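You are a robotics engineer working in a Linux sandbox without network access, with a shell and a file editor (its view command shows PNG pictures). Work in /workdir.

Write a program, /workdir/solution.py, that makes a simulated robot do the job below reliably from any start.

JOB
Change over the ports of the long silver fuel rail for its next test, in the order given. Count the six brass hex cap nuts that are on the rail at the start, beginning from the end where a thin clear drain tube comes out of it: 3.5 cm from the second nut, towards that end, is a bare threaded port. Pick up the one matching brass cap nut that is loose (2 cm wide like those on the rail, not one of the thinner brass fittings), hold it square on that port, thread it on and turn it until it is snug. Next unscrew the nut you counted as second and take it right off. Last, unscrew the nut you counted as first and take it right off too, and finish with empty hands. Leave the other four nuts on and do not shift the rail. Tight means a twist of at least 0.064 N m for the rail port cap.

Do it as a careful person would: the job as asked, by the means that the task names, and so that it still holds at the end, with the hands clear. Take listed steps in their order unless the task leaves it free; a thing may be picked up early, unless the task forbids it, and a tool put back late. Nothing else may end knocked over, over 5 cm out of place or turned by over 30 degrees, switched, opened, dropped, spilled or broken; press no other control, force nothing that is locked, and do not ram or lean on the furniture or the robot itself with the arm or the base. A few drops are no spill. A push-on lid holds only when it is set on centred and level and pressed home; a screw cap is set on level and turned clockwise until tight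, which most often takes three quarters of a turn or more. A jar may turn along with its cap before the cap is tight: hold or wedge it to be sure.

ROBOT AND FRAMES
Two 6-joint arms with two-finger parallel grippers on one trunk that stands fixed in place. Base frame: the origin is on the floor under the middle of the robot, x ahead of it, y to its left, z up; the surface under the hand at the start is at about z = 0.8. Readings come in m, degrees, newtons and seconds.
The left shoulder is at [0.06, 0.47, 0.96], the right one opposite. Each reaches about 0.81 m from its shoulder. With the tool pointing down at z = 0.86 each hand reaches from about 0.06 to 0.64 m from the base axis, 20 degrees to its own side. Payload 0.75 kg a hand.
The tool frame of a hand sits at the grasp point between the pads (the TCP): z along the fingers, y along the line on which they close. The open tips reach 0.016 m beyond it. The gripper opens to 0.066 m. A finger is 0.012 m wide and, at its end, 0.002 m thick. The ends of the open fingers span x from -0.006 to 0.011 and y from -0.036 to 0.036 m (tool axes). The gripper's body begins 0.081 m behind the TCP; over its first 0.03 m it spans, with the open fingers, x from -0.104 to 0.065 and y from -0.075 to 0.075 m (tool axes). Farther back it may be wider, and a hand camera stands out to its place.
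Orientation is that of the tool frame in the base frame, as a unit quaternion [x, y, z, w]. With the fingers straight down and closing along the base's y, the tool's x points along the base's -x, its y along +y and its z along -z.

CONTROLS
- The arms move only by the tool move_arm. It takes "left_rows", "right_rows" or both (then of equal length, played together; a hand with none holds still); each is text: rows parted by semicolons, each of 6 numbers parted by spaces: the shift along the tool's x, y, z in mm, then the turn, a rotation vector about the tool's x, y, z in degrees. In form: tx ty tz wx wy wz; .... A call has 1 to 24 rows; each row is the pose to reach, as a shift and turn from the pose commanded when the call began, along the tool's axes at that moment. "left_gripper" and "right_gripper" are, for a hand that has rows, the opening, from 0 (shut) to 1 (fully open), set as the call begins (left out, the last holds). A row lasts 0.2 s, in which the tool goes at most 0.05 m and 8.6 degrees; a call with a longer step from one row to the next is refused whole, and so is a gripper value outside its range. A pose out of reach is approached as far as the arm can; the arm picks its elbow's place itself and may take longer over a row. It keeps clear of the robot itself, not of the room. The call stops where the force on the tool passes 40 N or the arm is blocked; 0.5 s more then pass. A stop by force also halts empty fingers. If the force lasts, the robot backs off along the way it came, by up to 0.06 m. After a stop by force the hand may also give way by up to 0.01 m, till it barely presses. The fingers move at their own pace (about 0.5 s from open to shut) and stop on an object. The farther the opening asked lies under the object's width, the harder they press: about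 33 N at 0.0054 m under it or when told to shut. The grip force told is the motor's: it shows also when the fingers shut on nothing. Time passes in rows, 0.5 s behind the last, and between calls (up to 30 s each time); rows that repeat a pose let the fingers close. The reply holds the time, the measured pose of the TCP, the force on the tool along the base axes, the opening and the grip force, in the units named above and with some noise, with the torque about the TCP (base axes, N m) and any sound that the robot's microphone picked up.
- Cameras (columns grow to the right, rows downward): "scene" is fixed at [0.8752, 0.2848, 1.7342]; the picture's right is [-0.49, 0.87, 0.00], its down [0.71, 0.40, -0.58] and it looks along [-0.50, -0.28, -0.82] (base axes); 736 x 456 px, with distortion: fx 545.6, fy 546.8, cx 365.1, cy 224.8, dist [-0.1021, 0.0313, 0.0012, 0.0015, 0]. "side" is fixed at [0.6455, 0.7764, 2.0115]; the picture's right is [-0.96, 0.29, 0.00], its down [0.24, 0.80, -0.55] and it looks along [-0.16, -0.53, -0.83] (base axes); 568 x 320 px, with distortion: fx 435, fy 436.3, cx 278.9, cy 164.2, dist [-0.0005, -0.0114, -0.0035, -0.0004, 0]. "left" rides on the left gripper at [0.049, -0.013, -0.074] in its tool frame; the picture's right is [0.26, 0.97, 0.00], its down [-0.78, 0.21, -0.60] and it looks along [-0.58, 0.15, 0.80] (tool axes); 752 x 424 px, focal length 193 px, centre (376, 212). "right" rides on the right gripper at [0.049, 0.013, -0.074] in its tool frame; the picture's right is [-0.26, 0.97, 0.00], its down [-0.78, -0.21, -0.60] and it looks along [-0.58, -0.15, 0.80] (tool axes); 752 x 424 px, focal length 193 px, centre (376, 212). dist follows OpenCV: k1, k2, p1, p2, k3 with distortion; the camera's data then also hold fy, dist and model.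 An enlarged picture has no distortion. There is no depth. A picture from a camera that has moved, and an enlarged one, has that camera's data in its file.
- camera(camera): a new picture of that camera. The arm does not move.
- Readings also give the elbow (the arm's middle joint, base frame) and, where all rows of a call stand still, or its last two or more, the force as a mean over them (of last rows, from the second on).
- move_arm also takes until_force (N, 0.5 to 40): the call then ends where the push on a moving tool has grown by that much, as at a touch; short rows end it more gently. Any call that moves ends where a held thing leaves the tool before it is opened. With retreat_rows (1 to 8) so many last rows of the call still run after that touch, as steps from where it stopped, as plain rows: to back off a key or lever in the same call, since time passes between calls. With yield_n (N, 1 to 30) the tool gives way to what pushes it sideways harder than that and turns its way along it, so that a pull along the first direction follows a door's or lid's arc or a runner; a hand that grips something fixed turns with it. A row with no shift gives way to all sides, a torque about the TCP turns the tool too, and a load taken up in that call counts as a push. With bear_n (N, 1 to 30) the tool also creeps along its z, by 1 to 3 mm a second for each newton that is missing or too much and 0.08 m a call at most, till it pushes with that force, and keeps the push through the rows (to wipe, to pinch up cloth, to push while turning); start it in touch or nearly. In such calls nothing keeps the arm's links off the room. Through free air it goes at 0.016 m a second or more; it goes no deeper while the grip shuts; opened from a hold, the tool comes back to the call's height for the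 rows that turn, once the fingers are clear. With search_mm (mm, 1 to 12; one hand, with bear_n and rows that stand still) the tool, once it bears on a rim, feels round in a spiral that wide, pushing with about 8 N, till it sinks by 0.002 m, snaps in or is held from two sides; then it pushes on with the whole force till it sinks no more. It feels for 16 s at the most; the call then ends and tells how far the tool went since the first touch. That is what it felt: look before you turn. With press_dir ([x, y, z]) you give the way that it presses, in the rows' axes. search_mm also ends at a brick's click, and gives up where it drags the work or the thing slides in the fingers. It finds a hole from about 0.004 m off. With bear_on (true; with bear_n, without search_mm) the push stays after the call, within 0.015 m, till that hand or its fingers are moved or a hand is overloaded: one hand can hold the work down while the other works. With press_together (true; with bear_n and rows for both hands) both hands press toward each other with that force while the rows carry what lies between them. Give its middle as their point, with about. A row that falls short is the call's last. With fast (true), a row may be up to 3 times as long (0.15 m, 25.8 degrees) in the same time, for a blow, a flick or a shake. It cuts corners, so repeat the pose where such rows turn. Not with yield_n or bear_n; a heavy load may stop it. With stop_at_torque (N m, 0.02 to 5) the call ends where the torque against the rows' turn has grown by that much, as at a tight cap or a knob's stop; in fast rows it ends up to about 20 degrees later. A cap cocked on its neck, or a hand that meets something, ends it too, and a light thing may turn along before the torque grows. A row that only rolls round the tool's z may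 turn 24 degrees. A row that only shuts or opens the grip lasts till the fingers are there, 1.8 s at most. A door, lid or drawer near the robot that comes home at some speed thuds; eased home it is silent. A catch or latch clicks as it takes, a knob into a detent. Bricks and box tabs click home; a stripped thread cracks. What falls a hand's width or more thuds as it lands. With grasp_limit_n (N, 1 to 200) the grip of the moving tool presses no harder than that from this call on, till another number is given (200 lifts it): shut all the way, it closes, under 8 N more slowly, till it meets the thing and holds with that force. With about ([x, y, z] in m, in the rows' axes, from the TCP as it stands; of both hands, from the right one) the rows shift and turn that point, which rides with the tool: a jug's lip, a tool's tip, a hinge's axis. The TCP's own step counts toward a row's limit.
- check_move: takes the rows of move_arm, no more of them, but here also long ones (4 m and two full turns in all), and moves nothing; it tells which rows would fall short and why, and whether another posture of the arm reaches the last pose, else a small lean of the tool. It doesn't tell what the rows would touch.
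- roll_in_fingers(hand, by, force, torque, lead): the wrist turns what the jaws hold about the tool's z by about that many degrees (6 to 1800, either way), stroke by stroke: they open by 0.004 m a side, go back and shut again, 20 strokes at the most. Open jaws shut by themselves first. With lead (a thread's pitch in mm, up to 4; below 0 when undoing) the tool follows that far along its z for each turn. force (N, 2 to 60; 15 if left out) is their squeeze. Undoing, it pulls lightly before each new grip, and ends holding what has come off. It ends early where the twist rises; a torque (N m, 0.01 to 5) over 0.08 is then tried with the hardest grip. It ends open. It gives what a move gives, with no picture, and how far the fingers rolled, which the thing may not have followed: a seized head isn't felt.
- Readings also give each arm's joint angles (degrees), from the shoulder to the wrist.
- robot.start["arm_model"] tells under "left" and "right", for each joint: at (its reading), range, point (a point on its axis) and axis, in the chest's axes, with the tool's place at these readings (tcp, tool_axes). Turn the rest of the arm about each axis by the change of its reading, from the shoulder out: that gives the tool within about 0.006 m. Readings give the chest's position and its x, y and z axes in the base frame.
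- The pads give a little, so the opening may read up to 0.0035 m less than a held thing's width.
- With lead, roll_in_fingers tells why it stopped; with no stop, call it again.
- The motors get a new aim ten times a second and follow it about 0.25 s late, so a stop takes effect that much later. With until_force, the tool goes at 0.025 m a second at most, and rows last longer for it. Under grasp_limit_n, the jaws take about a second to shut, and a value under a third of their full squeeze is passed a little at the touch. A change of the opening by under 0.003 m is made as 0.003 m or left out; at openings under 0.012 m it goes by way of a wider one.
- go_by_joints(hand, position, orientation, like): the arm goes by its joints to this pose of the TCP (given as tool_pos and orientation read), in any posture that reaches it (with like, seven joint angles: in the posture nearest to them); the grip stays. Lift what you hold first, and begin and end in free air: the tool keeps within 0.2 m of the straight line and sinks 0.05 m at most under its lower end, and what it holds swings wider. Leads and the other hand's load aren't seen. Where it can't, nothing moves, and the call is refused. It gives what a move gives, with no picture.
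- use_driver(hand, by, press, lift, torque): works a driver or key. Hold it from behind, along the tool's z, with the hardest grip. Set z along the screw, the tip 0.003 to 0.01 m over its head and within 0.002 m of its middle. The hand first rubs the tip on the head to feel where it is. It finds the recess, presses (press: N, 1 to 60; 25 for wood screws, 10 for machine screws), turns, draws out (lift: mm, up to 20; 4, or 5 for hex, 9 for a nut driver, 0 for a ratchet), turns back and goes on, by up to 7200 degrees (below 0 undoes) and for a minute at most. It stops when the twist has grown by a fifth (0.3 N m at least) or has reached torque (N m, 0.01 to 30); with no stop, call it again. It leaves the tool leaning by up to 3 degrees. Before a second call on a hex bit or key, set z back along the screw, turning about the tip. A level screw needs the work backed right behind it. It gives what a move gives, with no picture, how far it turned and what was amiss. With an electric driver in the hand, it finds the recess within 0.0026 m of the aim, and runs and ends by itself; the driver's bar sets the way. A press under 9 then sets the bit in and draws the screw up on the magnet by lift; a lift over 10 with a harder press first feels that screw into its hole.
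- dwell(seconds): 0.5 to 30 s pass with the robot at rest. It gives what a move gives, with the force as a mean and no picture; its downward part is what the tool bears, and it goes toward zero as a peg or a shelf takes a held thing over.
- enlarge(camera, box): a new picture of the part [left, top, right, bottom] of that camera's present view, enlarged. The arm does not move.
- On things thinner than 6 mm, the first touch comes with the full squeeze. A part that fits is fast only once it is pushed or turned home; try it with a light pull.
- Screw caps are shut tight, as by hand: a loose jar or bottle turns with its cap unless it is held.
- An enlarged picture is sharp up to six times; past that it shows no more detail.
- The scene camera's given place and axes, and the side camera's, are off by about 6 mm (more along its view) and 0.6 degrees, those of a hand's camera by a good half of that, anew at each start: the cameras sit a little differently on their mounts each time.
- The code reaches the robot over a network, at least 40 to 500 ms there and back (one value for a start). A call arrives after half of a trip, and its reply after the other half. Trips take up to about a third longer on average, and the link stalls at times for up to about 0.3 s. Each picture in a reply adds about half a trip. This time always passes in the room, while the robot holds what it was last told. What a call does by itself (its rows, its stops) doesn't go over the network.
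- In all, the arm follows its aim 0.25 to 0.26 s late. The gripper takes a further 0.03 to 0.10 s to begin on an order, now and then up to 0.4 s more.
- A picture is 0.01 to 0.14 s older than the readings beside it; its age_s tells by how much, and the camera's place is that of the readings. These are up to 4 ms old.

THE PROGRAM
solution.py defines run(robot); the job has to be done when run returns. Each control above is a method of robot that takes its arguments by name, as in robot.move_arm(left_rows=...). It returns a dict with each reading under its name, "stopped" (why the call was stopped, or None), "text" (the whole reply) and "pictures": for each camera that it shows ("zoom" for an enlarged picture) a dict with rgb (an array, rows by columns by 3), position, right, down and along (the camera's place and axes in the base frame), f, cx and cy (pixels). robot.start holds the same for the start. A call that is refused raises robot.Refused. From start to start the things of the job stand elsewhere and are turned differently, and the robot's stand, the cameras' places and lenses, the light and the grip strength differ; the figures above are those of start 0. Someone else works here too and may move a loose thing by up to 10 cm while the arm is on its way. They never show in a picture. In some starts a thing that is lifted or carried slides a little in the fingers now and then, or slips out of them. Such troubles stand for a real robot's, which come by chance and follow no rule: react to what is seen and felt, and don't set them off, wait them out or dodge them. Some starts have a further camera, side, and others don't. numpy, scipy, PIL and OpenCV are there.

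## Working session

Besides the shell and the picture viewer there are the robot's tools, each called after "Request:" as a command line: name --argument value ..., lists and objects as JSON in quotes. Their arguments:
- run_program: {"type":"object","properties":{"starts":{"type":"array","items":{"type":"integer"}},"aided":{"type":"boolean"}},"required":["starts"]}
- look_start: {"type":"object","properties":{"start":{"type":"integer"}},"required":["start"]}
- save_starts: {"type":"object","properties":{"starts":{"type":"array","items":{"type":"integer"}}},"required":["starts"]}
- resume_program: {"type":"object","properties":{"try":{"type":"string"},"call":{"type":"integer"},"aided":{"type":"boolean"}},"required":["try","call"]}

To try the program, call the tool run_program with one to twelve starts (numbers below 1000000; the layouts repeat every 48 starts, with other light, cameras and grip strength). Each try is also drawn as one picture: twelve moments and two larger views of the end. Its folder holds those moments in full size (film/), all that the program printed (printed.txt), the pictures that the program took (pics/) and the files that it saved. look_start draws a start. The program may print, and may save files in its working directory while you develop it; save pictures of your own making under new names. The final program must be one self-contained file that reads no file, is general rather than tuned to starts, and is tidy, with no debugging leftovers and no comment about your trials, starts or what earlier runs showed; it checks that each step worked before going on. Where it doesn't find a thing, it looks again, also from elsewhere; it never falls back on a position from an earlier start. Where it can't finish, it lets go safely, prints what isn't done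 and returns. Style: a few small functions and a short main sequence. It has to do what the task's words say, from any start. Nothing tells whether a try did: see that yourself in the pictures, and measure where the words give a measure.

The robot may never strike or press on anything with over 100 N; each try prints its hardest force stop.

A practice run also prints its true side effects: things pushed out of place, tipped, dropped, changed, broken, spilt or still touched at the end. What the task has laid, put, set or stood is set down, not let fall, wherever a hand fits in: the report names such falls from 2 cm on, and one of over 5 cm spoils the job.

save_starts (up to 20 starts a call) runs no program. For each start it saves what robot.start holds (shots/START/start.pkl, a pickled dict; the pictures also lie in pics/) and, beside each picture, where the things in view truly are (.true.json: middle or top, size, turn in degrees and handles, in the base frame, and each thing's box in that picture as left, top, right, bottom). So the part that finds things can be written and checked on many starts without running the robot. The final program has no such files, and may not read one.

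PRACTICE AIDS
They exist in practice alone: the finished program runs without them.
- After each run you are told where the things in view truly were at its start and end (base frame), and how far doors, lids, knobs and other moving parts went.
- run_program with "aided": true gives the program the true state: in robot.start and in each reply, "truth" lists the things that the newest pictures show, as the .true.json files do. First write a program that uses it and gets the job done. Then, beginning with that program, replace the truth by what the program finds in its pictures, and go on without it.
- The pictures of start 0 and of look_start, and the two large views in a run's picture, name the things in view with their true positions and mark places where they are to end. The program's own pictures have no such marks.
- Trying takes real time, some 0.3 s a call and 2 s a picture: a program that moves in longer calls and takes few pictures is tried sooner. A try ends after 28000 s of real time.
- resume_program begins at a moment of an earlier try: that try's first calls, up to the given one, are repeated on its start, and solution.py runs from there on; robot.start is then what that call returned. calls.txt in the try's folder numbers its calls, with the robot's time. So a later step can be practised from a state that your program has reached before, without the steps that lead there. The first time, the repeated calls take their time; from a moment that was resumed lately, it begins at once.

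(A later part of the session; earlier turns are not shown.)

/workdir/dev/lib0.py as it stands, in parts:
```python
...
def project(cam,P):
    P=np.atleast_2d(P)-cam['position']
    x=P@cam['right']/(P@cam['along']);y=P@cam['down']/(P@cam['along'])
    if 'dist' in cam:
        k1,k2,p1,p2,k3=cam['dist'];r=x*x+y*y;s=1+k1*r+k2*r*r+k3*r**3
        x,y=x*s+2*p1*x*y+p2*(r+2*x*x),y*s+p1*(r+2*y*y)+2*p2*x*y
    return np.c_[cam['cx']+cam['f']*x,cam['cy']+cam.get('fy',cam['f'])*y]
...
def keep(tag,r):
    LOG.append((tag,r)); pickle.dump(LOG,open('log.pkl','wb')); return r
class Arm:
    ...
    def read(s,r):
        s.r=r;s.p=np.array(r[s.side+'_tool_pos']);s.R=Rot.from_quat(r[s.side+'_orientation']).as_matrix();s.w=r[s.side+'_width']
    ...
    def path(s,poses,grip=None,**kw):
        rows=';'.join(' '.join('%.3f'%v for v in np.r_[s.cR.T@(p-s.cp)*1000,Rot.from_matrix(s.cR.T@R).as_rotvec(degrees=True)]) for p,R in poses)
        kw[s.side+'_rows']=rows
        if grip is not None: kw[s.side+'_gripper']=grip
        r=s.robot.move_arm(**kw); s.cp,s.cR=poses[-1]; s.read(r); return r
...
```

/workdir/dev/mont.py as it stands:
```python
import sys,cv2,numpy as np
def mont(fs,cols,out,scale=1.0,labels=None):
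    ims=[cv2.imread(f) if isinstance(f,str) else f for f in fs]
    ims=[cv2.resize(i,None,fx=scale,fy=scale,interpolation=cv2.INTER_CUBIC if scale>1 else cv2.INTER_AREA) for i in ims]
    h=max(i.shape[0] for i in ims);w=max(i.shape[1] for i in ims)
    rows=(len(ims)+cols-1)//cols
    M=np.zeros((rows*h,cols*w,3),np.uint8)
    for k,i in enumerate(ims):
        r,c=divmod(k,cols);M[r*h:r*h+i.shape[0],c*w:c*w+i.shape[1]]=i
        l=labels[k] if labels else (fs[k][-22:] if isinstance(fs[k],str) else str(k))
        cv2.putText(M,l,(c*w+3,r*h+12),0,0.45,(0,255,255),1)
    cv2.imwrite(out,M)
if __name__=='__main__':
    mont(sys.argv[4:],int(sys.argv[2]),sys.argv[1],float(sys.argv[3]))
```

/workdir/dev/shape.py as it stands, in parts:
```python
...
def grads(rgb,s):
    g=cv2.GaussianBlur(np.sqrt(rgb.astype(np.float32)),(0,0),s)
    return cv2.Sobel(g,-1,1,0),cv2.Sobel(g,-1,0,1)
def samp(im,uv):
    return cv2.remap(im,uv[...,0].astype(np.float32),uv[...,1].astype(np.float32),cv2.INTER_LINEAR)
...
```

```bash
cd /workdir/runs/005_start28/; Z=($(ls pics/*zoom.png)); python3 /workdir/dev/mont.py /workdir/dev/m.png 2 1 ${Z[0]} ${Z[2]} ${Z[5]} ${Z[10]} ${Z[11]} ${Z[12]}
```

```text
(no output)
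```

View /workdir/dev/m.png

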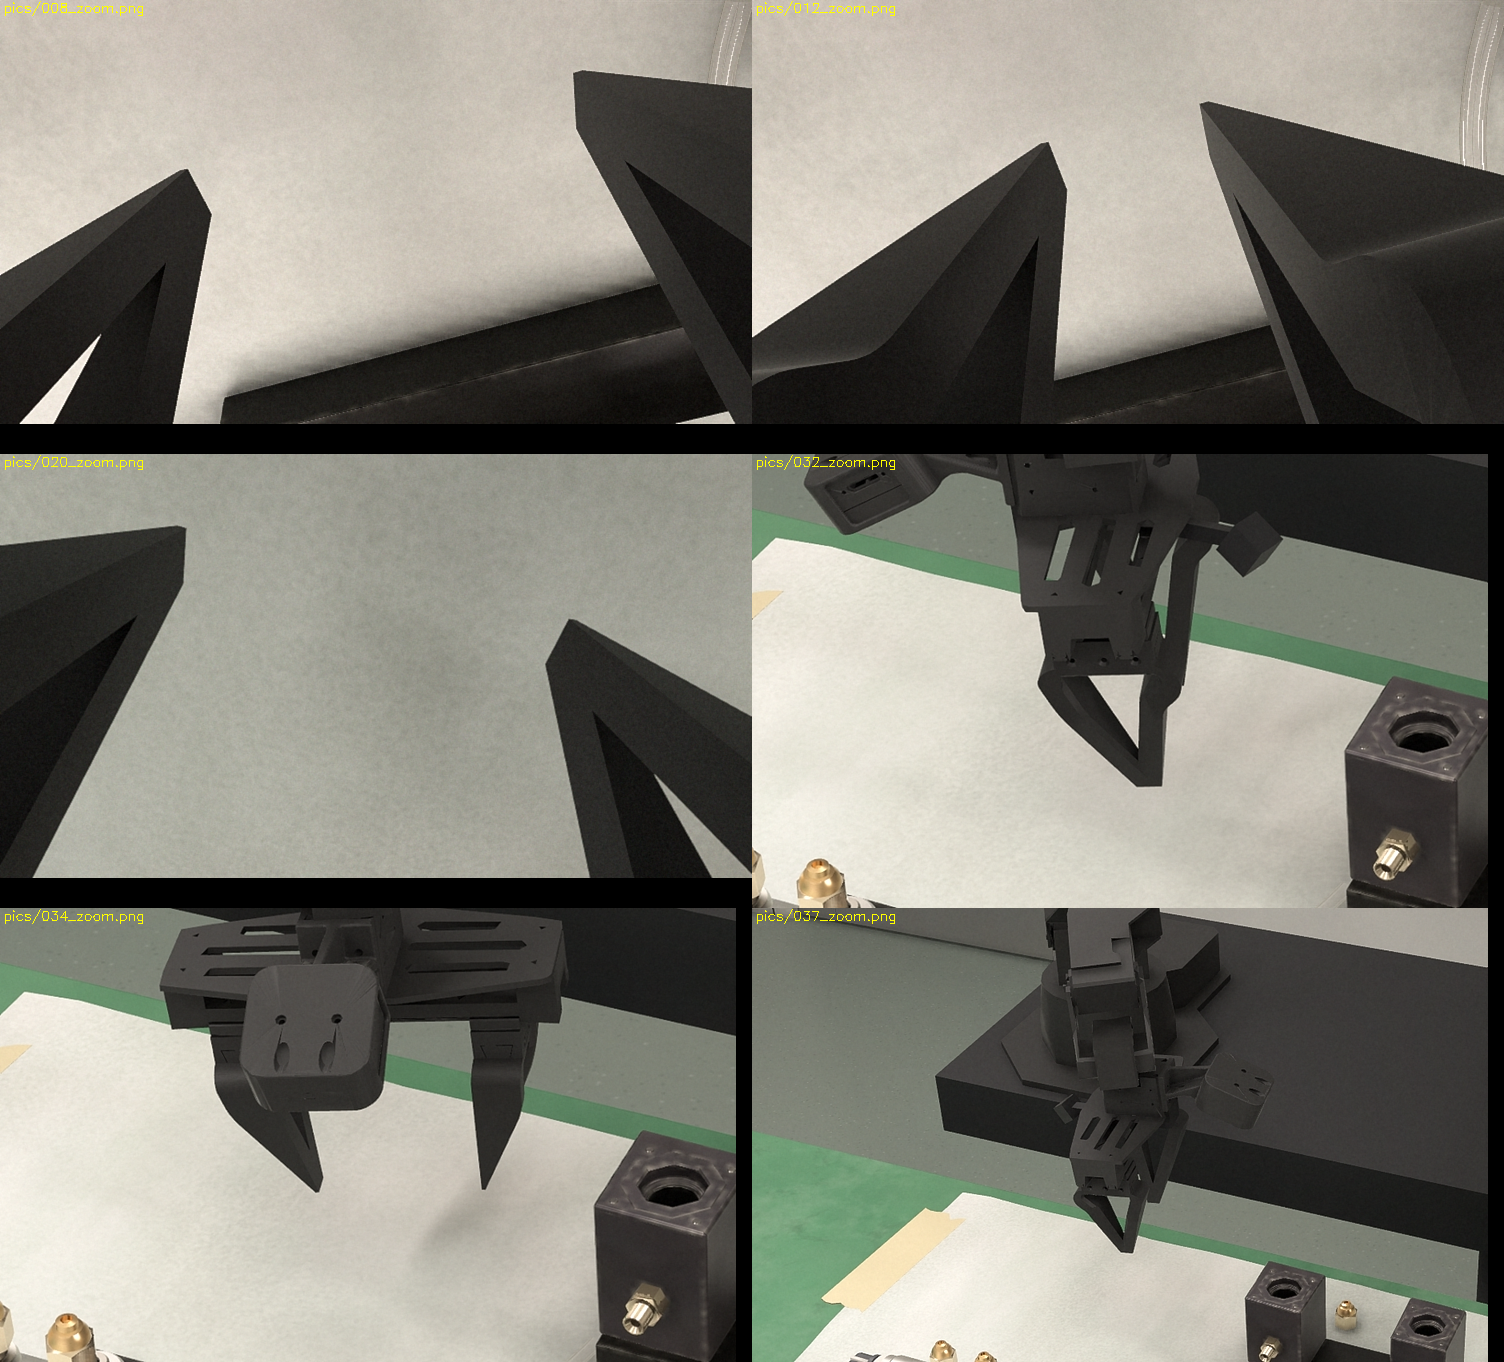

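```bash
cd /workdir; cat > dev/fing.py <<'E'
import pickle,numpy as np,cv2,sys
sys.path.insert(0,'/workdir/dev')
from shape import *
def intool(r,side,c):
    R=Rot.from_quat(r[side+'_orientation']).as_matrix();p=np.array(r[side+'_tool_pos'])
    return R.T@(c['position']-p),R.T@np.array([c['right'],c['down'],c['along']]).T
MO={}
for side in('left','right'):
    A=[intool(d,side,d['pictures'][side]) for d in (pickle.load(open(f'/workdir/shots/{s}/start.pkl','rb')) for s in range(36))]
    MO[side]=np.mean([a[0] for a in A],0),Rot.from_matrix([a[1] for a in A]).mean().as_matrix()
    if __name__=='__main__':print(side,MO[side][0]*1000,np.std([a[0] for a in A],0)*1000,MO[side][1].T,np.std([a[1] for a in A],0).max())
def toolcam(c,side,off=np.zeros(6)):
    p,R=MO[side];R=Rot.from_rotvec(off[3:]).as_matrix()@R
    return dict(c,position=p+off[:3]/1000,right=R[:,0],down=R[:,1],along=R[:,2])
def ray(c,uv):
    d=c['along']+c['right']*(uv[0]-c['cx'])/c['f']+c['down']*(uv[1]-c['cy'])/c['f'];return d/np.linalg.norm(d)
if __name__=='__main__':
    L=pickle.load(open('runs/005_start28/log.pkl','rb'))
    a,b=[toolcam(L[i][1]['pictures']['zoom'],'right') for i in (0,2)]
    for sg,u,v in ((-1,(188,169),(296,142)),(-1,(211,214),(315,189)),(1,(573,73),(448,104)),(1,(582,70),(457,101)),(1,(576,128),(457,155)),(-1,(165,263),(286,237)),(1,(625,160),(482,193))):
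        d1,d2=ray(a,u),ray(b,v);t,res,*_=np.linalg.lstsq(np.c_[d1,-d2],[0,sg*.02,0],rcond=None)
        print((a['position']+d1*t[0])*1000,np.sqrt(res)*1000)
E
python3 dev/fing.py
```

```text
left [ 48.4509 -12.7957 -74.1307] [0.4166 0.4146 0.3328] [[ 0.2562  0.9666 -0.0004]
 [-0.7755  0.2053 -0.597 ]
 [-0.577   0.1532  0.8022]] 0.0012906195404433296
right [ 48.6393  12.9335 -73.2733] [0.2047 0.1833 0.1973] [[-0.2561  0.9667  0.0002]
 [-0.7755 -0.2053 -0.5971]
 [-0.5771 -0.153   0.8022]] 0.0010921346010090572
[  7.115  -32.0747  14.8973] [0.135]
[ -2.1024 -31.6387  13.7858] [0.2237]
[ 7.4082 34.0992 15.2359] [0.0974]
[ 7.31   35.6225 15.737 ] [0.0935]
[-2.048  33.8571 14.5988] [0.0337]
[  1.149  -33.6938  -3.369 ] [0.033]
[ 1.1355 36.0618 -2.5524] [0.2654]
```

```bash
cd /workdir; cat > dev/fing2.py <<'E'
from fing import *
L=pickle.load(open('runs/005_start28/log.pkl','rb'))
W=[.0659,.0461,.0259,.013,.0659]
def lines(s,w):
    xa,xb,za,zb,yi,yo,kb,kyi,ka,kyo=s
    out=[]
    for sg in(-1,1):
        A=np.array([xa,w*500+yi,za]);B=np.array([xb,w*500+yi,zb]);O=np.array([xa,w*500+yo,za]);m=np.array([1,sg,1])
        out+=[seg(A*m,B*m,12),seg(B*m,(B+25*np.array([kb,kyi,-1]))*m,20),seg(O*m,(O+20*np.array([ka,kyo,-1]))*m,20),seg(A*m,(A+20*np.array([ka,kyi,-1]))*m,10)]
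    return np.vstack([e[0] for e in out]),np.vstack([e[1] for e in out])
obs=[(0,L[i][1]['pictures']['zoom'],W[i]) for i in(0,1,2)]+[(1,L[5+i][1]['pictures']['zoom'],W[i]) for i in(0,1,2)]
G=[grads(o[1]['rgb'],1.) for o in obs]
s=np.array([7.3,-2.1,15,14.3,0,1.5,-.55,0.05,0,.6]);off=np.zeros((2,6));off[0,1]=-1
for rng in(25,15,8,5,3,2,2,2):
    M=[]
    for (k,c,w),(gx,gy) in zip(obs,G):
        cam=toolcam(c,('right','left')[k],off[k]);P,T=lines(s,w)
        uv=project(cam,P/1000);d=project(cam,(P+.01*T)/1000)-uv;n=d[:,::-1]*[1,-1];n/=np.linalg.norm(n,axis=1)[:,None]
        o=np.linspace(-rng,rng,61);Q=uv[:,None]+n[:,None]*o[None,:,None]
        g=np.linalg.norm(samp(gx,Q)*n[:,None,:1]+samp(gy,Q)*n[:,None,1:],axis=2);j=g.argmax(1)
        wt=np.ones(len(P))
        if rng>4: wt[52:62]=0;wt[114:]=0
        M.append((uv+n*o[j][:,None],n,wt))
    def f(v):
        ss=v[:10];of=v[10:].reshape(2,6);out=[(of/[3,3,3,.005,.005,.005]).ravel()*.3]
        for (k,c,w),m in zip(obs,M): out.append(((project(toolcam(c,('right','left')[k],of[k]),lines(ss,w)[0]/1000)-m[0])*m[1]).sum(1)*m[2])
        return np.concatenate(out)
    r=least_squares(f,np.r_[s,off.ravel()],loss='cauchy',f_scale=rng/4,x_scale='jac');s,off=r.x[:10],r.x[10:].reshape(2,6)
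print(s,np.median(abs(r.fun)));print(off*[1,1,1,57.3,57.3,57.3])
# all starts
P,T=lines(s,.0659);keep=np.ones(len(P),bool);keep[52:62]=0;keep[114:]=0;P,T=P[keep],T[keep]
from scipy.optimize import minimize
for side in('right','left'):
  O=[]
  for st in range(36):
    c=pickle.load(open(f'/workdir/shots/{st}/start.pkl','rb'))['pictures'][side]
    cam=toolcam(c,side);uv=project(cam,P/1000);d=project(cam,(P+.01*T)/1000)-uv;n=d[:,::-1]*[1,-1];n/=np.linalg.norm(n,axis=1)[:,None]
    gx,gy=grads(c['rgb'],.8)
    def sc(X):
        U=project(cam,(P[None]-X[:,None]).reshape(-1,3)/1000).reshape(len(X),-1,2)
        return np.sqrt(np.linalg.norm(samp(gx,U)*n[None,:,:1]+samp(gy,U)*n[None,:,1:],axis=2)).mean(1)
    rs=np.random.default_rng(0);x=np.zeros(3)
    for sg in(3,1,.4,.15,.05):
        X=x+rs.normal(size=(3000,3))*sg;x=X[sc(X).argmax()]
    O.append(x)
  O=np.array(O);print(side,O.mean(0),np.median(O,0),O.std(0),abs(O).max(0),O[28])
E
python3 dev/fing2.py
```

```text
[ 7.7385 -2.1458 14.9661 14.8156 -0.0261  1.6492 -0.358   0.0964  0.1948  0.4435] 0.2633953271763378
[[ 0.2311 -1.4832  0.1114 -0.3941 -0.0058  0.1106]
 [-0.2311 -0.2092 -0.1099 -0.2511  0.4269  0.3365]]
right [-1.1568 -0.117  -0.7589] [-1.4991  0.2078 -0.8255] [2.5462 1.8837 2.6882] [6.7679 5.4586 6.2704] [ 0.0108 -0.8735  0.7097]
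left [-0.9108  0.4207 -1.1921] [-0.3804  0.1935 -1.5424] [2.4008 1.8967 3.3266] [6.6957 4.659  8.1044] [ 0.08   -0.0677  0.6737]
```

```bash
cd /workdir; cat > dev/shape2.py <<'E'
from shape import *
import shape,io,contextlib
L=pickle.load(open('runs/004_start3/log.pkl','rb'));Z=[r['pictures']['zoom'] for t,r in L if t=='z']
L=pickle.load(open('runs/003_start3/log.pkl','rb'));Y=[r['pictures']['zoom'] for t,r in L if t=='z']
A=[];b=[]
for c,n,p,rv in((Z[2],[402,8.1,867.7],[407.2,-25.8,874],[.2,1.4,-4.6]),(Z[4],[397.4,12.8,868.8],[401.9,-16.4,874.4],[0,2.4,-3.6])):
    e=c['position']*1000;R=Rot.from_rotvec(rv,degrees=True).as_matrix()
    A.append(np.c_[R.T@(p-e),-np.eye(3)]);b.append(R.T@(n-e))
x,res,*_=np.linalg.lstsq(np.vstack(A),np.concatenate(b),rcond=None);print(x,res,np.hypot(*x[1:3]))
print(np.array([3.59,6.12,6.87,-0.9,-15.02,9.96,-15.68])*x[0])
E
python3 dev/shape2.py
```

```text
[  0.9499   2.7353 -33.5865   9.7258] [0.0067] 33.69774146176748
[  3.41     5.8132   6.5256  -0.8549 -14.267    9.4607 -14.8939]
```

```bash
mkdir -p /workdir/src; cd /workdir; cat > src/a_geom.py <<'E'
"""Change over the fuel rail's ports: cap the bare port, then take off the second and first nuts."""
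import cv2
import numpy as np
from scipy.spatial.transform import Rotation

MM = 0.001
UP = np.array([0.0, 0.0, 1.0])


class Unfinished(Exception):
    """A step could not be done."""


# ---------------------------------------------------------------- geometry

def unit(v):
    return v / np.linalg.norm(v, axis=-1, keepdims=True)


def spin(vector):
    """Rotation matrix of a rotation vector in degrees."""
    return cv2.Rodrigues(np.radians(np.asarray(vector, float)))[0]


def turn_of(rot):
    """Rotation vector, in degrees, of a rotation matrix."""
    return Rotation.from_matrix(rot[:3, :3]).as_rotvec(degrees=True)


def swing(a, b):
    """The least rotation that takes direction a to direction b."""
    axis = np.cross(a, b)
    return spin(unit(axis + 1e-12) * np.degrees(np.arctan2(np.linalg.norm(axis), a @ b)))


def frame(rot=np.eye(3), pos=(0, 0, 0)):
    pose = np.eye(4)
    pose[:3, :3], pose[:3, 3] = rot, pos
    return pose


def inverse(pose):
    return np.linalg.inv(pose)


def apply(pose, points):
    return np.asarray(points) @ pose[:3, :3].T + pose[:3, 3]


def about(rot, point):
    return frame(rot, point - rot @ point)


def raised(pose, height):
    return frame(pos=height * UP) @ pose


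def heading(v):
    return np.degrees(np.arctan2(v[1], v[0]))


def wrap(angle, period=360):
    return (angle + period / 2) % period - period / 2


def angle_between(a, b):
    return np.degrees(np.arccos(np.clip(unit(a) @ unit(b), -1, 1)))


class View:
    """A picture without distortion, and the pose of its camera."""

    def __init__(self, rgb, lens, pose):
        self.rgb, self.lens, self.pose, self.eye = rgb, lens, pose, pose[:3, 3]

    @classmethod
    def of(cls, pic):
        lens = np.array([[pic["f"], 0, pic["cx"]], [0, pic.get("fy", pic["f"]), pic["cy"]], [0, 0, 1]])
        rgb = np.ascontiguousarray(pic["rgb"], np.uint8)
        if pic.get("dist") is not None:
            rgb = cv2.undistort(rgb, lens, np.array(pic["dist"], float))
        axes = spin(turn_of(np.array([pic["right"], pic["down"], pic["along"]]).T))
        return cls(rgb, lens, frame(axes, pic["position"]))

    def pixels(self, points):
        p = apply(inverse(self.pose), points) @ self.lens.T
        return p[..., :2] / np.maximum(p[..., 2:], 1e-6)

    def rays(self, pixels):
        p = np.insert(np.asarray(pixels, float), 2, 1, axis=-1)
        return unit(p @ inverse(self.lens).T @ self.pose[:3, :3].T)

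    def at_height(self, pixels, z):
        ray = self.rays(pixels)
        return self.eye + ray * (z - self.eye[2]) / np.minimum(ray[..., 2:], -1e-3)

    def aimed(self, point, half, grain):
        """The view turned to a point: `half` m to each side, `grain` m to the pixel."""
        n = int(half / grain)
        f = np.linalg.norm(point - self.eye) / grain
        lens = np.array([[f, 0, n], [0, f, n], [0, 0, 1]])
        rot = swing(self.pose[:3, 2], point - self.eye) @ self.pose[:3, :3]
        soft = cv2.GaussianBlur(self.rgb, (0, 0), max(0.3, 0.4 * self.lens[0, 0] / f))
        warp = lens @ rot.T @ self.pose[:3, :3] @ inverse(self.lens)
        rgb = cv2.warpPerspective(soft, warp, (2 * n + 1, 2 * n + 1), borderMode=cv2.BORDER_REPLICATE)
        return View(rgb, lens, frame(rot, self.eye))


E
cat > src/b_fit.py <<'E'
# ---------------------------------------------------------------- shapes (mm) and their fitting
# An edge is an array of rows: a point on it and the edge's direction there.

def ring(radius, z, n):
    a = np.arange(n) * 2 * np.pi / n
    return np.c_[radius * np.cos(a), radius * np.sin(a), np.full(n, z), -np.sin(a), np.cos(a), 0 * a]


def line(a, b, n):
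    step = np.subtract(b, a)
    return np.c_[a + step * (np.arange(n)[:, None] + 0.5) / n, np.tile(unit(step), (n, 1))]


def outline(eye, low, high, n):
    """Both outlines of a cone between two (radius, z) circles."""
    slope = (high[0] - low[0]) / (high[1] - low[1])
    side = np.arccos(np.clip((low[0] + slope * (eye[2] - low[1])) / np.hypot(*eye[:2]), -1, 1))
    return np.vstack([line(*[[r * np.cos(a), r * np.sin(a), z] for r, z in (low, high)], n)
                      for a in np.arctan2(eye[1], eye[0]) + np.array([-side, side])])


def in_profile(p, heights, radii):
    return np.hypot(p[..., 0], p[..., 1]) < np.interp(p[..., 2] + 0.1, heights, radii, 0, 0) - 0.15


class Nut:
    """Hex cap nut; the origin is under its middle, and x points out of a flat."""
    middle = np.array([0, 0, 12]) * MM
    yaws = range(0, 60, 10)

    @staticmethod
    def edges(eye):
        flat = [line([8.5, 4.9, 1], [8.5, 4.9, 12.1], 14)]
        flat += [line([8.5, y, corner], [8.5, 0, centre], 6)
                 for y in (-4.9, 4.9) for corner, centre in ((1, 0.25), (12.1, 12.85))]
        flats = [np.vstack(flat) @ np.kron(np.eye(2), spin(60 * k * UP)) for k in range(6)]
        return np.vstack(flats + [
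            ring(2.1, 22, 24), ring(4.05, 21.5, 36), ring(4.05, 18.9, 36), ring(5.6, 18.5, 48),
            ring(7.95, 13.1, 48), outline(eye, (4.05, 18.9), (4.05, 21.5), 3),
            outline(eye, (7.95, 13.1), (7.25, 16.1), 3), outline(eye, (7.25, 16.1), (5.6, 18.5), 3)])

    @staticmethod
    def inside(p):
        normals = np.array([spin(60 * k * UP)[0] for k in range(3)])
        return (np.abs(p @ normals.T).max(-1) < 8.4) & in_profile(
            p, [0, 1, 12.1, 13.1, 16.1, 18.5, 18.9, 21.5, 22], [8.5, 9.8, 9.8, 7.95, 7.25, 5.6, 4.05, 4.05, 2.1])


class Port:
    """Bare threaded port; the origin is where a seated nut has its own."""
    middle = np.array([0, 0, 4]) * MM
    yaws = [0]

    @staticmethod
    def edges(eye):
        return np.vstack([ring(3.42, 9.7, 36), ring(5.83, 9.7, 48), ring(6.54, -4.6, 48),
                          ring(9.48, -5.2, 60), outline(eye, (6.54, -4.6), (6.54, 8.85), 16)])

    @staticmethod
    def inside(p):
        return in_profile(p, [-13, -5.2, -4.6, 8.85, 9.7], [10.5, 9.48, 6.54, 6.54, 5.83])


class Fingers:
    """The two fingertips at a given opening, in the tool frame."""
    middle = np.array([3, 0, 8]) * MM
    yaws = [0]

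    def __init__(self, width):
        self.half = width / MM / 2

    def edges(self, eye):
        y = self.half
        one = np.vstack([line([8.7, y, 16], [-1.15, y, 15.85], 16),
                         line([-1.15, y, 15.85], [-10.1, y + 2.4, -9.15], 24),
                         line([8.7, y + 1.65, 16], [12.6, y + 10.5, -4], 24)])
        return np.vstack([one, one * [1, -1, 1, 1, -1, 1]])

    def inside(self, p):
        x, y, back = p[..., 0], np.abs(p[..., 1]) - self.half, 16 - p[..., 2]
        return ((back > 0.2) & (x > -0.9 - 0.358 * back) & (x < 8.5 + 0.195 * back)
                & (y > 0.2 + 0.096 * back) & (y < 1.4 + 0.443 * back))


def seen_edges(view, shape, pose, screens=()):
    """The shape's edges that neither it nor the screens, (shape, pose) pairs, hide."""
    edges = shape.edges(apply(inverse(pose), view.eye) / MM)
    points = apply(pose, edges[:, :3] * MM)
    sight = points[:, None] + unit(view.eye - points)[:, None] * np.geomspace(0.5, 50, 30)[:, None] * MM
    clear = np.ones(len(edges), bool)
    for solid, place in [(shape, pose), *screens]:
        clear &= ~solid.inside(apply(inverse(place), sight) / MM).any(1)
    return edges[clear]


def drawn(view, edges, pose):
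    """Pixels of edge points, and the edges' normals in the picture."""
    at = view.pixels(apply(pose, edges[:, :3] * MM))
    along = view.pixels(apply(pose, (edges[:, :3] + 0.01 * edges[:, 3:]) * MM)) - at
    return at, unit(along[:, ::-1] * [1, -1] + 1e-12)


def sample(image, at):
    return cv2.remap(image, at.astype(np.float32), None, cv2.INTER_LINEAR)


def edge_field(rgb, blur):
    """Per pixel: the gradient's doubled direction (two numbers, 1 long on a clear edge) and strength."""
    soft = cv2.GaussianBlur(np.sqrt(rgb.astype(np.float32)), (0, 0), blur)
    gx, gy = cv2.Sobel(soft, -1, 1, 0), cv2.Sobel(soft, -1, 0, 1)
    power = (gx * gx + gy * gy).sum(2)
    scale = power + max(1.0, 3 * np.percentile(power, 40))
    return np.dstack([(gx * gx - gy * gy).sum(2) / scale, (2 * gx * gy).sum(2) / scale, np.sqrt(power)])


def doubled(normals):
    return np.c_[normals[:, 0] ** 2 - normals[:, 1] ** 2, 2 * normals.prod(1)]


def rough_poses(view, shape, guess, reach, screens, size):
    """The poses within reach of the guess whose edges agree best with the picture."""
    grain, middle = 0.3 * MM, apply(guess, shape.middle)
    near = view.aimed(middle, size + reach, grain)
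    field = cv2.GaussianBlur(edge_field(near.rgb, 0.7)[..., :2], (0, 0), 0.9)
    n, centre = int(size / grain), near.lens[0, 2]
    away = unit(middle - view.eye)
    found = []
    for yaw in shape.yaws:
        turned = guess @ frame(spin(yaw * UP))
        edges = seen_edges(near, shape, turned, screens if reach < 6 * MM else ())
        for depth in np.linspace(-reach, reach, 1 + 2 * int(reach / (4 * MM) + 1)):
            pose = frame(pos=depth * away) @ turned
            at, normals = drawn(near, edges, pose)
            at = np.clip(np.rint(at - centre + n).astype(int), 0, 2 * n)
            pattern = np.zeros((2 * n + 1, 2 * n + 1, 2), np.float32)
            np.add.at(pattern, (at[:, 1], at[:, 0]), doubled(normals))
            _, score, _, best = cv2.minMaxLoc(cv2.matchTemplate(field, pattern, cv2.TM_CCORR))
            there = view.eye + near.rays(np.add(best, n)) * (np.linalg.norm(middle - view.eye) + depth)
            found.append((score / max(len(edges), 1), frame(pos=there - middle) @ turned))
    return [pose for _, pose in sorted(found, key=lambda item: -item[0])[:6]]


def refined(view, field, shape, pose, screens, give):
    """Pull the shape's edges onto the picture's; returns the agreement (up to 1) and the pose."""
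    start = pose
    per_mm = view.lens[0, 0] * MM / np.linalg.norm(apply(pose, shape.middle) - view.eye)
    stiffness = np.array([0.02] * 3 + [1 / give] * 2 + [0.02 if shape is Nut else 1 / give])
    for count, span in enumerate([0.9, 0.8, 0.6, 0.5, 0.4, 0.3, 0.25, 0.2, 0.2, 0.2]):
        if count % 4 == 0:
            edges = seen_edges(view, shape, pose, screens)
        if len(edges) < 30:
            return 0.0, pose
        span = max(span * per_mm, 1.5)
        at, normals = drawn(view, edges, pose)
        steps = np.linspace(-span, span, 31)
        got = sample(field, at[:, None] + normals[:, None] * steps[:, None])
        match = np.maximum((got[..., :2] * doubled(normals)[:, None]).sum(2), 0) ** 2
        best = (match * np.sqrt(got[..., 2]) * np.exp(-0.4 * (steps / span) ** 2)).argmax(1)
        trust = match[np.arange(len(best)), best] * (best % 30 > 0)

        def nudged(d):
            return pose @ frame(pos=d[:3] * MM) @ about(spin(d[3:]), shape.middle)

        slope = np.array([((view.pixels(apply(nudged(d), edges[:, :3] * MM)) - at) * normals).sum(1)
                          for d in 0.01 * np.eye(6)]).T / 0.01
        drift, move = np.r_[0, 0, 0, turn_of(inverse(start) @ pose)], np.zeros(6)
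        for _ in range(4):
            weight = np.sqrt(trust / (1 + (3 * (steps[best] - slope @ move) / span) ** 2))
            move = np.linalg.lstsq(np.vstack([slope * weight[:, None], np.diag(stiffness)]),
                                   np.r_[steps[best] * weight, -stiffness * drift], rcond=None)[0]
        pose = nudged(move)
    at, normals = drawn(view, edges, pose)
    return float((sample(field, at[None])[0, :, :2] * doubled(normals)).sum(1).mean()), pose


def fit(view, shape, guess, reach, screens=(), give=5.0, size=17 * MM):
    """Find a shape within `reach` m and some `give` degrees of a guess: (agreement, pose)."""
    field = edge_field(view.rgb, 1.0)
    return max((refined(view, field, shape, pose, screens, give)
                for pose in rough_poses(view, shape, guess, reach, screens, size)), key=lambda r: r[0])


E
cat > dev/t1.py <<'E'
import pickle,time,sys
sys.path.insert(0,'/workdir/dev')
from mont import mont
exec(open('/workdir/src/a_geom.py').read()+open('/workdir/src/b_fit.py').read())
np.set_printoptions(precision=1,suppress=True,linewidth=150)
def show(v,shape,pose,screens=(),half=.02):
    e=seen_edges(v,shape,pose,screens);a=v.aimed(apply(pose,shape.middle),half,half/150);im=a.rgb[...,::-1].copy()
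    for p in drawn(a,e,pose)[0]: cv2.circle(im,tuple(int(round(x)) for x in p),0,(0,255,0),-1)
    return im
if __name__=='__main__':
    L=pickle.load(open('runs/004_start3/log.pkl','rb'));Z=[View.of(list(r['pictures'].values())[0]) for t,r in L]
    L=pickle.load(open('runs/003_start3/log.pkl','rb'));Y=[View.of(list(r['pictures'].values())[0]) for t,r in L]
    lo=[.3,0,.8];n2=[.396,.014,.868];po=[.397,-.021,.868];out=[]
    for v,sh,p in [(Z[i],Nut,lo) for i in range(4)]+[(Z[i],Nut,n2) for i in range(4,10)]+[(Z[i],Port,po) for i in (4,5,8,9)]+[(Y[i],Nut,lo) for i in (0,2,3,4,5)]+[(Y[i],Port,po) for i in (1,6,7,8,9)]:
        t=time.time();q,P=fit(v,sh,frame(pos=p),.02)
        print(sh.__name__,'%.2f'%q,(P[:3,3]-p)*1000,np.degrees(P[:2,2]),'%.1f'%wrap(heading(P[:3,0]),60),'%.2fs'%(time.time()-t));out.append(show(v,sh,P))
    mont(out,5,'dev/m.png',.9)
E
python3 dev/t1.py
```

```text
Nut 0.45 [-0.1 -4.8  2.3] [1.8 2.4] -18.4 0.48s
Nut 0.78 [-0.  -1.4  0. ] [1.9 0.5] -18.2 0.49s
Nut 0.41 [-0.6 -6.1  2.3] [3.  4.5] -24.1 0.48s
Nut 0.72 [ 0.7 -2.  -0.4] [2.  0.3] -18.5 0.50s
Nut 0.60 [ 6.4 -6.1 -0.2] [-0.5 -0.5] -5.0 0.48s
Nut 0.85 [ 6.  -5.9 -0.3] [ 1.5 -0.3] -4.6 0.48s
Nut 0.63 [ 4.7 -5.3 -0.1] [ 0.5 -0.5] -4.0 0.48s
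Nut 0.85 [ 4.9 -5.1 -0.5] [ 1.6 -0.2] -4.6 0.48s
Nut 0.42 [ 1.5 -2.2  0.9] [ 2.8 -0.4] -6.2 0.48s
Nut 0.78 [ 1.4 -1.2  0.8] [ 2.3 -0.1] -3.5 0.46s
Port 0.67 [ 5.1 -4.7 -0.6] [ 0.7 -1.4] 0.0 0.17s
Port 0.86 [ 5.3 -4.5 -0.5] [ 1.4 -0.3] 1.0 0.17s
Port 0.63 [ 0.8 -0.8  1.2] [1.1 0.4] -0.0 0.17s
Port 0.86 [1.2 0.3 0.6] [ 2.  -0.1] 0.0 0.17s
Nut 0.67 [26.3  0.9 -8.5] [-0.8  0.1] -16.6 0.54s
Nut 0.43 [-1.6 -2.9  1.3] [ 1.  -2.2] -10.2 0.52s
Nut 0.47 [-0.5 -5.2  4.8] [-1.2  5.8] -27.6 0.52s
Nut 0.47 [ 0.4 -2.1  2.4] [ 0.6 -0.4] -18.6 0.50s
Nut 0.73 [ 0.9 -1.2  0.2] [2.1 0.1] -18.2 0.51s
Port 0.87 [ 21.5   4.9 -10.8] [-1.4  0.3] 0.0 0.17s
Port 0.61 [-2.6  0.4 -0.2] [ 1.6 -0.1] 0.0 0.20s
Port 0.67 [-1.6  0.4  0.1] [1.  0.2] 0.0 0.17s
Port 0.56 [-0.6  2.2 -3.6] [3.5 1.6] -0.0 0.16s
Port 0.78 [-1.   0.8  0. ] [ 1.8 -0. ] -0.0 0.17s
```

View /workdir/dev/m.png

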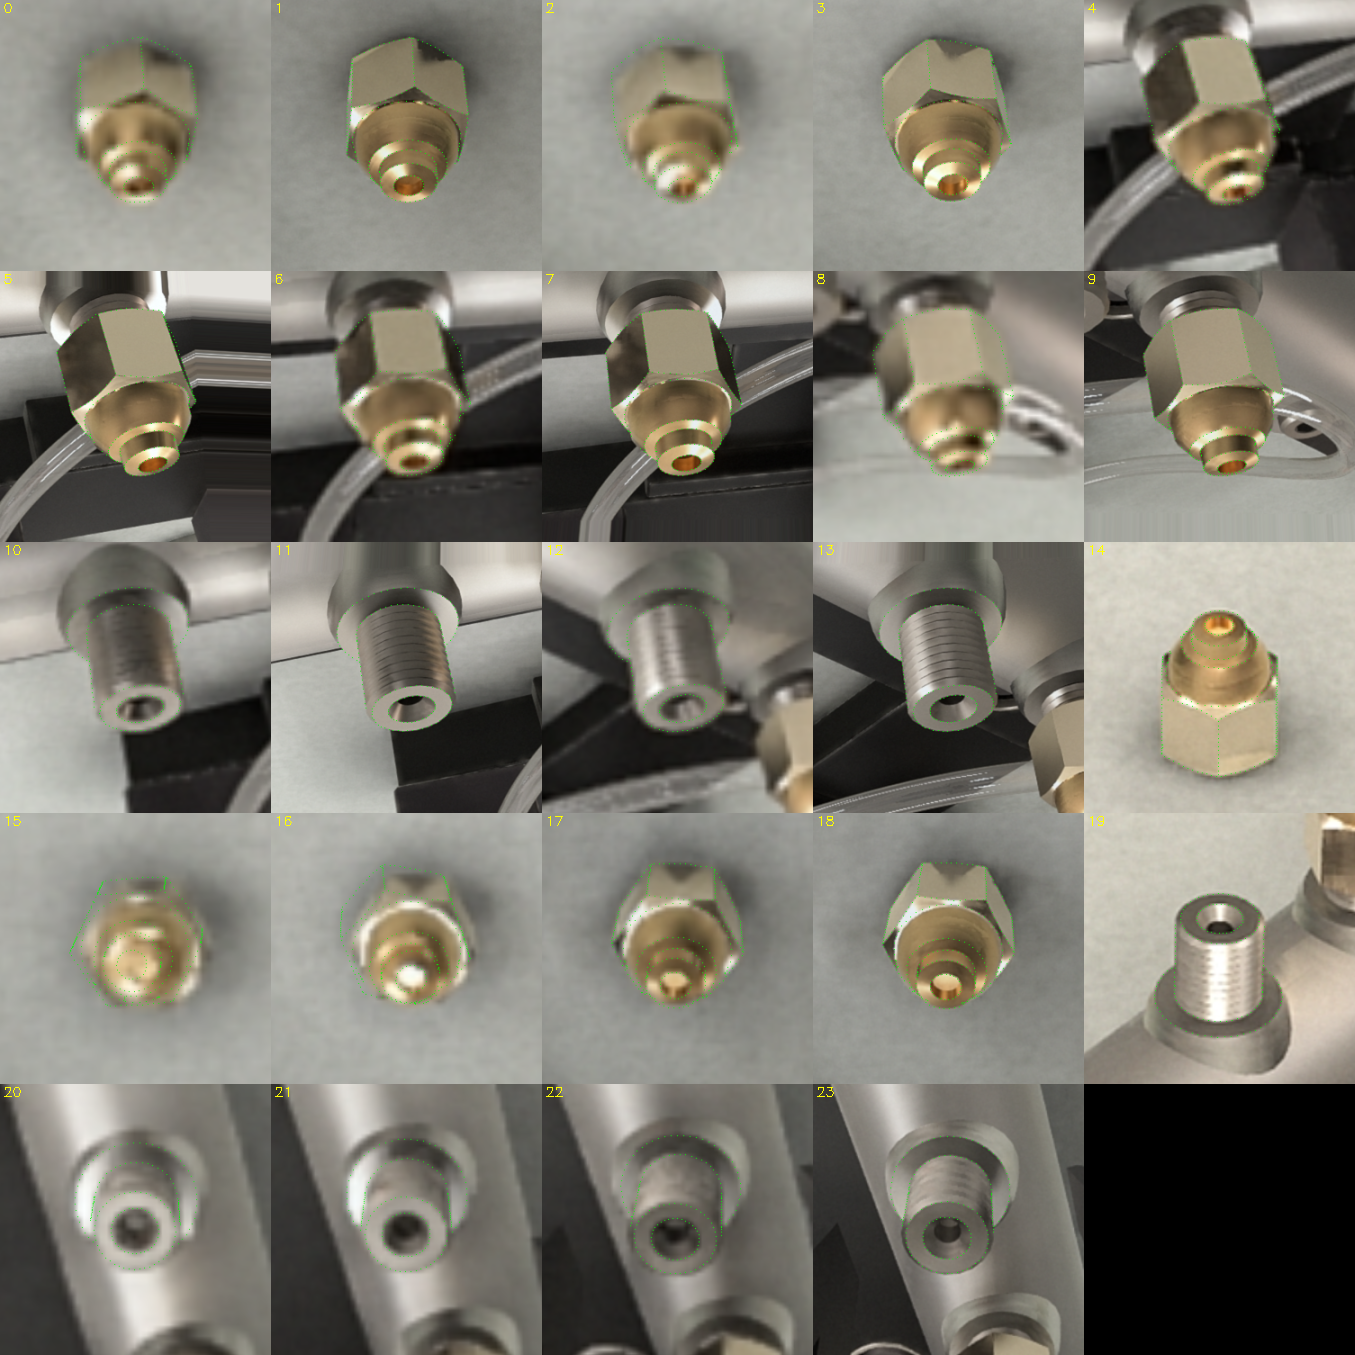

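```bash
cd /workdir; cat > src/c_hand.py <<'E'
# ---------------------------------------------------------------- one arm

FULL_OPEN = 66 * MM


def tool_axes(azimuth, lean):
    """Fingers down, then leaning their tips out towards the azimuth."""
    return spin(azimuth * UP) @ spin([0, -lean, 0]) @ np.diag([-1.0, 1.0, -1.0])


def between(a, b, step, angle):
    turn, shift = turn_of(b[:3, :3] @ a[:3, :3].T), b[:3, 3] - a[:3, 3]
    n = int(max(np.linalg.norm(shift) / step, np.linalg.norm(turn) / angle)) + 1
    return [frame(spin(turn * t) @ a[:3, :3], a[:3, 3] + shift * t) for t in np.arange(1, n + 1) / n]


class Hand:
    def __init__(self, robot, side):
        self.robot, self.side = robot, side
        self.note(robot.start)
        self.aim = self.pose
        self.camera = View.of(robot.start["pictures"][side])
        self.mount = inverse(self.pose) @ self.camera.pose
        self.shoulder = np.add(robot.start["chest position"], robot.start["arm_model"][side]["point"][1])

    def note(self, reply):
        self.reply, self.width = reply, reply[self.side + "_width"]
        self.pose = frame(Rotation.from_quat(reply[self.side + "_orientation"]).as_matrix(),
                          reply[self.side + "_tool_pos"])

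    def play(self, poses, width=None, **options):
        if width is not None:
            options[self.side + "_gripper"] = min(width / FULL_OPEN, 1.0)
        for first in range(0, len(poses), 24):
            batch = poses[first:first + 24]
            rows = [np.r_[row[:3, 3] / MM, turn_of(row)] for row in inverse(self.aim) @ np.array(batch)]
            options[self.side + "_rows"] = ";".join(" ".join(f"{v:.3f}" for v in row) for row in rows)
            self.note(self.robot.move_arm(**options))
            self.aim = batch[-1]
            if self.reply["stopped"]:
                self.aim = self.pose
                return False
        return True

    def go(self, goal, step=25 * MM, angle=7.0, **options):
        return self.play(between(self.aim, goal, step, angle), **options)

    def settle(self, goal, slack=0.5 * MM, rounds=6):
        for _ in range(rounds):
            shift, turn = goal[:3, 3] - self.pose[:3, 3], turn_of(goal @ inverse(self.pose))
            if np.linalg.norm(shift * [1, 1, 0.5]) < slack and np.linalg.norm(turn) < 1:
                break
            self.go(frame(spin(0.8 * turn) @ self.aim[:3, :3], self.aim[:3, 3] + 0.9 * shift), 8 * MM)

    def grip(self, width, force=None):
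        options = {"grasp_limit_n": force} if force else {}
        self.play([self.aim], width, **options)

    def look(self, point, half):
        """An enlarged view, in the tool frame, of `half` m around a point given in that frame."""
        wide = View(self.camera.rgb, self.camera.lens, self.mount)
        size = np.array(wide.rgb.shape[1::-1])
        depth = apply(inverse(self.mount), point)[2]
        extent = size / 2 * np.clip(2 * half * wide.lens[0, 0] / depth / size[1], 1 / 6, 0.95)
        at = np.clip(wide.pixels(point), extent, size - extent)
        reply = self.robot.enlarge(camera=self.side, box=[int(v) for v in np.r_[at - extent, at + extent]])
        view = View.of(reply["pictures"]["zoom"])
        return View(view.rgb, view.lens, self.mount)

    def calibrate(self):
        fingers = Fingers(self.width)
        score, pose = fit(self.look(fingers.middle, 42 * MM), fingers, frame(), 10 * MM, give=0.3, size=50 * MM)
        self.mount = inverse(pose) @ self.mount
        return score, pose


E
cat > dev/dbg.py <<'E'
import pickle
np.set_printoptions(precision=1,suppress=True,linewidth=170)
def extra(r):
    return [l for l in r['text'].split('\n') if not l.startswith(('left_','right_','chest','time_s')) and 'joints allow' not in l]
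def st(h,tag):
    r=h.reply;k=h.side
    print(tag,'t',r['time_s'],'p',h.pose[:3,3]*1000,'lag',(h.pose-h.aim)[:3,3]*1000,turn_of(h.pose@inverse(h.aim)),'F',r[k+'_ft_force'],'T',r[k+'_torque'],'w %.1f'%(h.width*1000),r[k+'_grasp_force'],r['stopped'] or '',extra(r) or '')
def ps(P):
    return '%s tilt %s yaw %.1f'%(P[:3,3]*1000,np.degrees(P[:2,2]),wrap(heading(P[:3,0]),60))
NPIC=[0]
def overlay(v,items,tag=''):
    im=v.rgb[...,::-1].copy()
    for k,(sh,P) in enumerate(items):
        e=seen_edges(v,sh,P,[i for j,i in enumerate(items) if j!=k])
        if len(e):
            for p in drawn(v,e,P)[0]: cv2.circle(im,tuple(int(np.clip(round(x),-9999,9999)) for x in p),1,[(0,255,0),(0,0,255),(255,0,0),(255,255,0)][k%4],-1)
    cv2.imwrite('ov%03d_%s.jpg'%(NPIC[0],tag),im);NPIC[0]+=1
def true_layout(robot):
    T=robot.start['truth']
    C=np.array([t['centre'] for t in T if t['name']=='rail port cap'])-[0,0,.011]
    flip=abs([t for t in T if t['name'].startswith('fuel')][0]['yaw'])>90
    loose=C[C[:,2]<.85][0];on=C[C[:,2]>.85];on=on[np.argsort(on[:,1]*(1 if flip else -1))]
    return loose,on,on[1]-.035*unit(on[-1]-on[0])
PAD=np.array([3.5,0,13])*MM
def grasp(nut,az,lean,h=5.5*MM):
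    """tool pose that holds the nut; az is snapped to the flats"""
    a=az-heading(nut[:3,0]);a=a-wrap(a-30,60)
    return nut@frame(tool_axes(a,lean),h*UP)@frame(pos=-PAD)
def locate(h,shape,guess,reach,tag='',half=None):
    g=inverse(h.pose)@guess;F=(Fingers(h.width),frame())
    v=h.look(apply(g,shape.middle),half or reach+18*MM)
    q,P=fit(v,shape,g,reach,[F]);overlay(v,[(shape,P),F],tag)
    print(tag,'fit %.2f'%q,ps(h.pose@P),'in tool',P[:3,3]*1000);h.view=v
    return h.pose@P
def both(h,nut,port,tag=''):
    F=(Fingers(h.width),frame());H=inverse(h.pose)
    v=h.look(apply(H@nut,[0,0,.006]),24*MM)
    q,N=fit(v,Nut,H@nut,5*MM,[F]);q2,P=fit(v,Port,H@port,5*MM,[F,(Nut,N)],give=.3)
    overlay(v,[(Nut,N),(Port,P),F],tag)
    print(tag,'fit %.2f %.2f'%(q,q2),'nut',ps(h.pose@N),'in tool',N[:3,3]*1000,'on port',ps(inverse(P)@N))
    return h.pose@N,h.pose@P
def truth_near(robot,p):
    r=robot.camera(camera='scene')
    for t in r['truth']:
        if t['name']=='rail port cap' and np.linalg.norm((t['centre']-p)[:2])<.02: print('   TRUTH',{k:v for k,v in t.items() if k not in('name','size')})
E
cat > dev/e4.py <<'E'
def run(robot):
    loose,on,port=true_layout(robot)
    h=Hand(robot,'right');az=heading(on[0]-h.shoulder)
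    nut=frame(pos=on[0])
    h.go(raised(grasp(nut,az,0),.06));st(h,'over')
    q,P=h.calibrate();print(q,P[:3,3]*1000,turn_of(P))
    nut=locate(h,Nut,nut,.02,'far')
    g=raised(grasp(nut,az,0),.025);h.go(g,width=.032);h.settle(g);st(h,'near')
    nut=locate(h,Nut,nut,.005,'near')
    g=grasp(nut,az,0);h.settle(g);st(h,'at')
    nut,port=both(h,nut,nut,'at')
    for i in range(8):
        g=grasp(nut,az-60,0);h.go(about(spin(turn_of(g@inverse(h.pose))),nut[:3,3])@h.aim);h.settle(g);st(h,'at')
        h.grip(0,15);st(h,'grip')
        a=h.aim;h.play([about(spin(nut[:3,2]*t),nut[:3,3])@a for t in np.linspace(0,120,16)[1:]]);st(h,'turned')
        both(h,nut,port,'held')
        h.grip(.028);st(h,'open')
        nut,port=both(h,nut,port,'free')
        truth_near(robot,on[0])
    h.go(raised(h.aim,.08))
E
cat src/{a,b,c}_*.py dev/dbg.py dev/e4.py > solution.py
```

```text
(no output)
```

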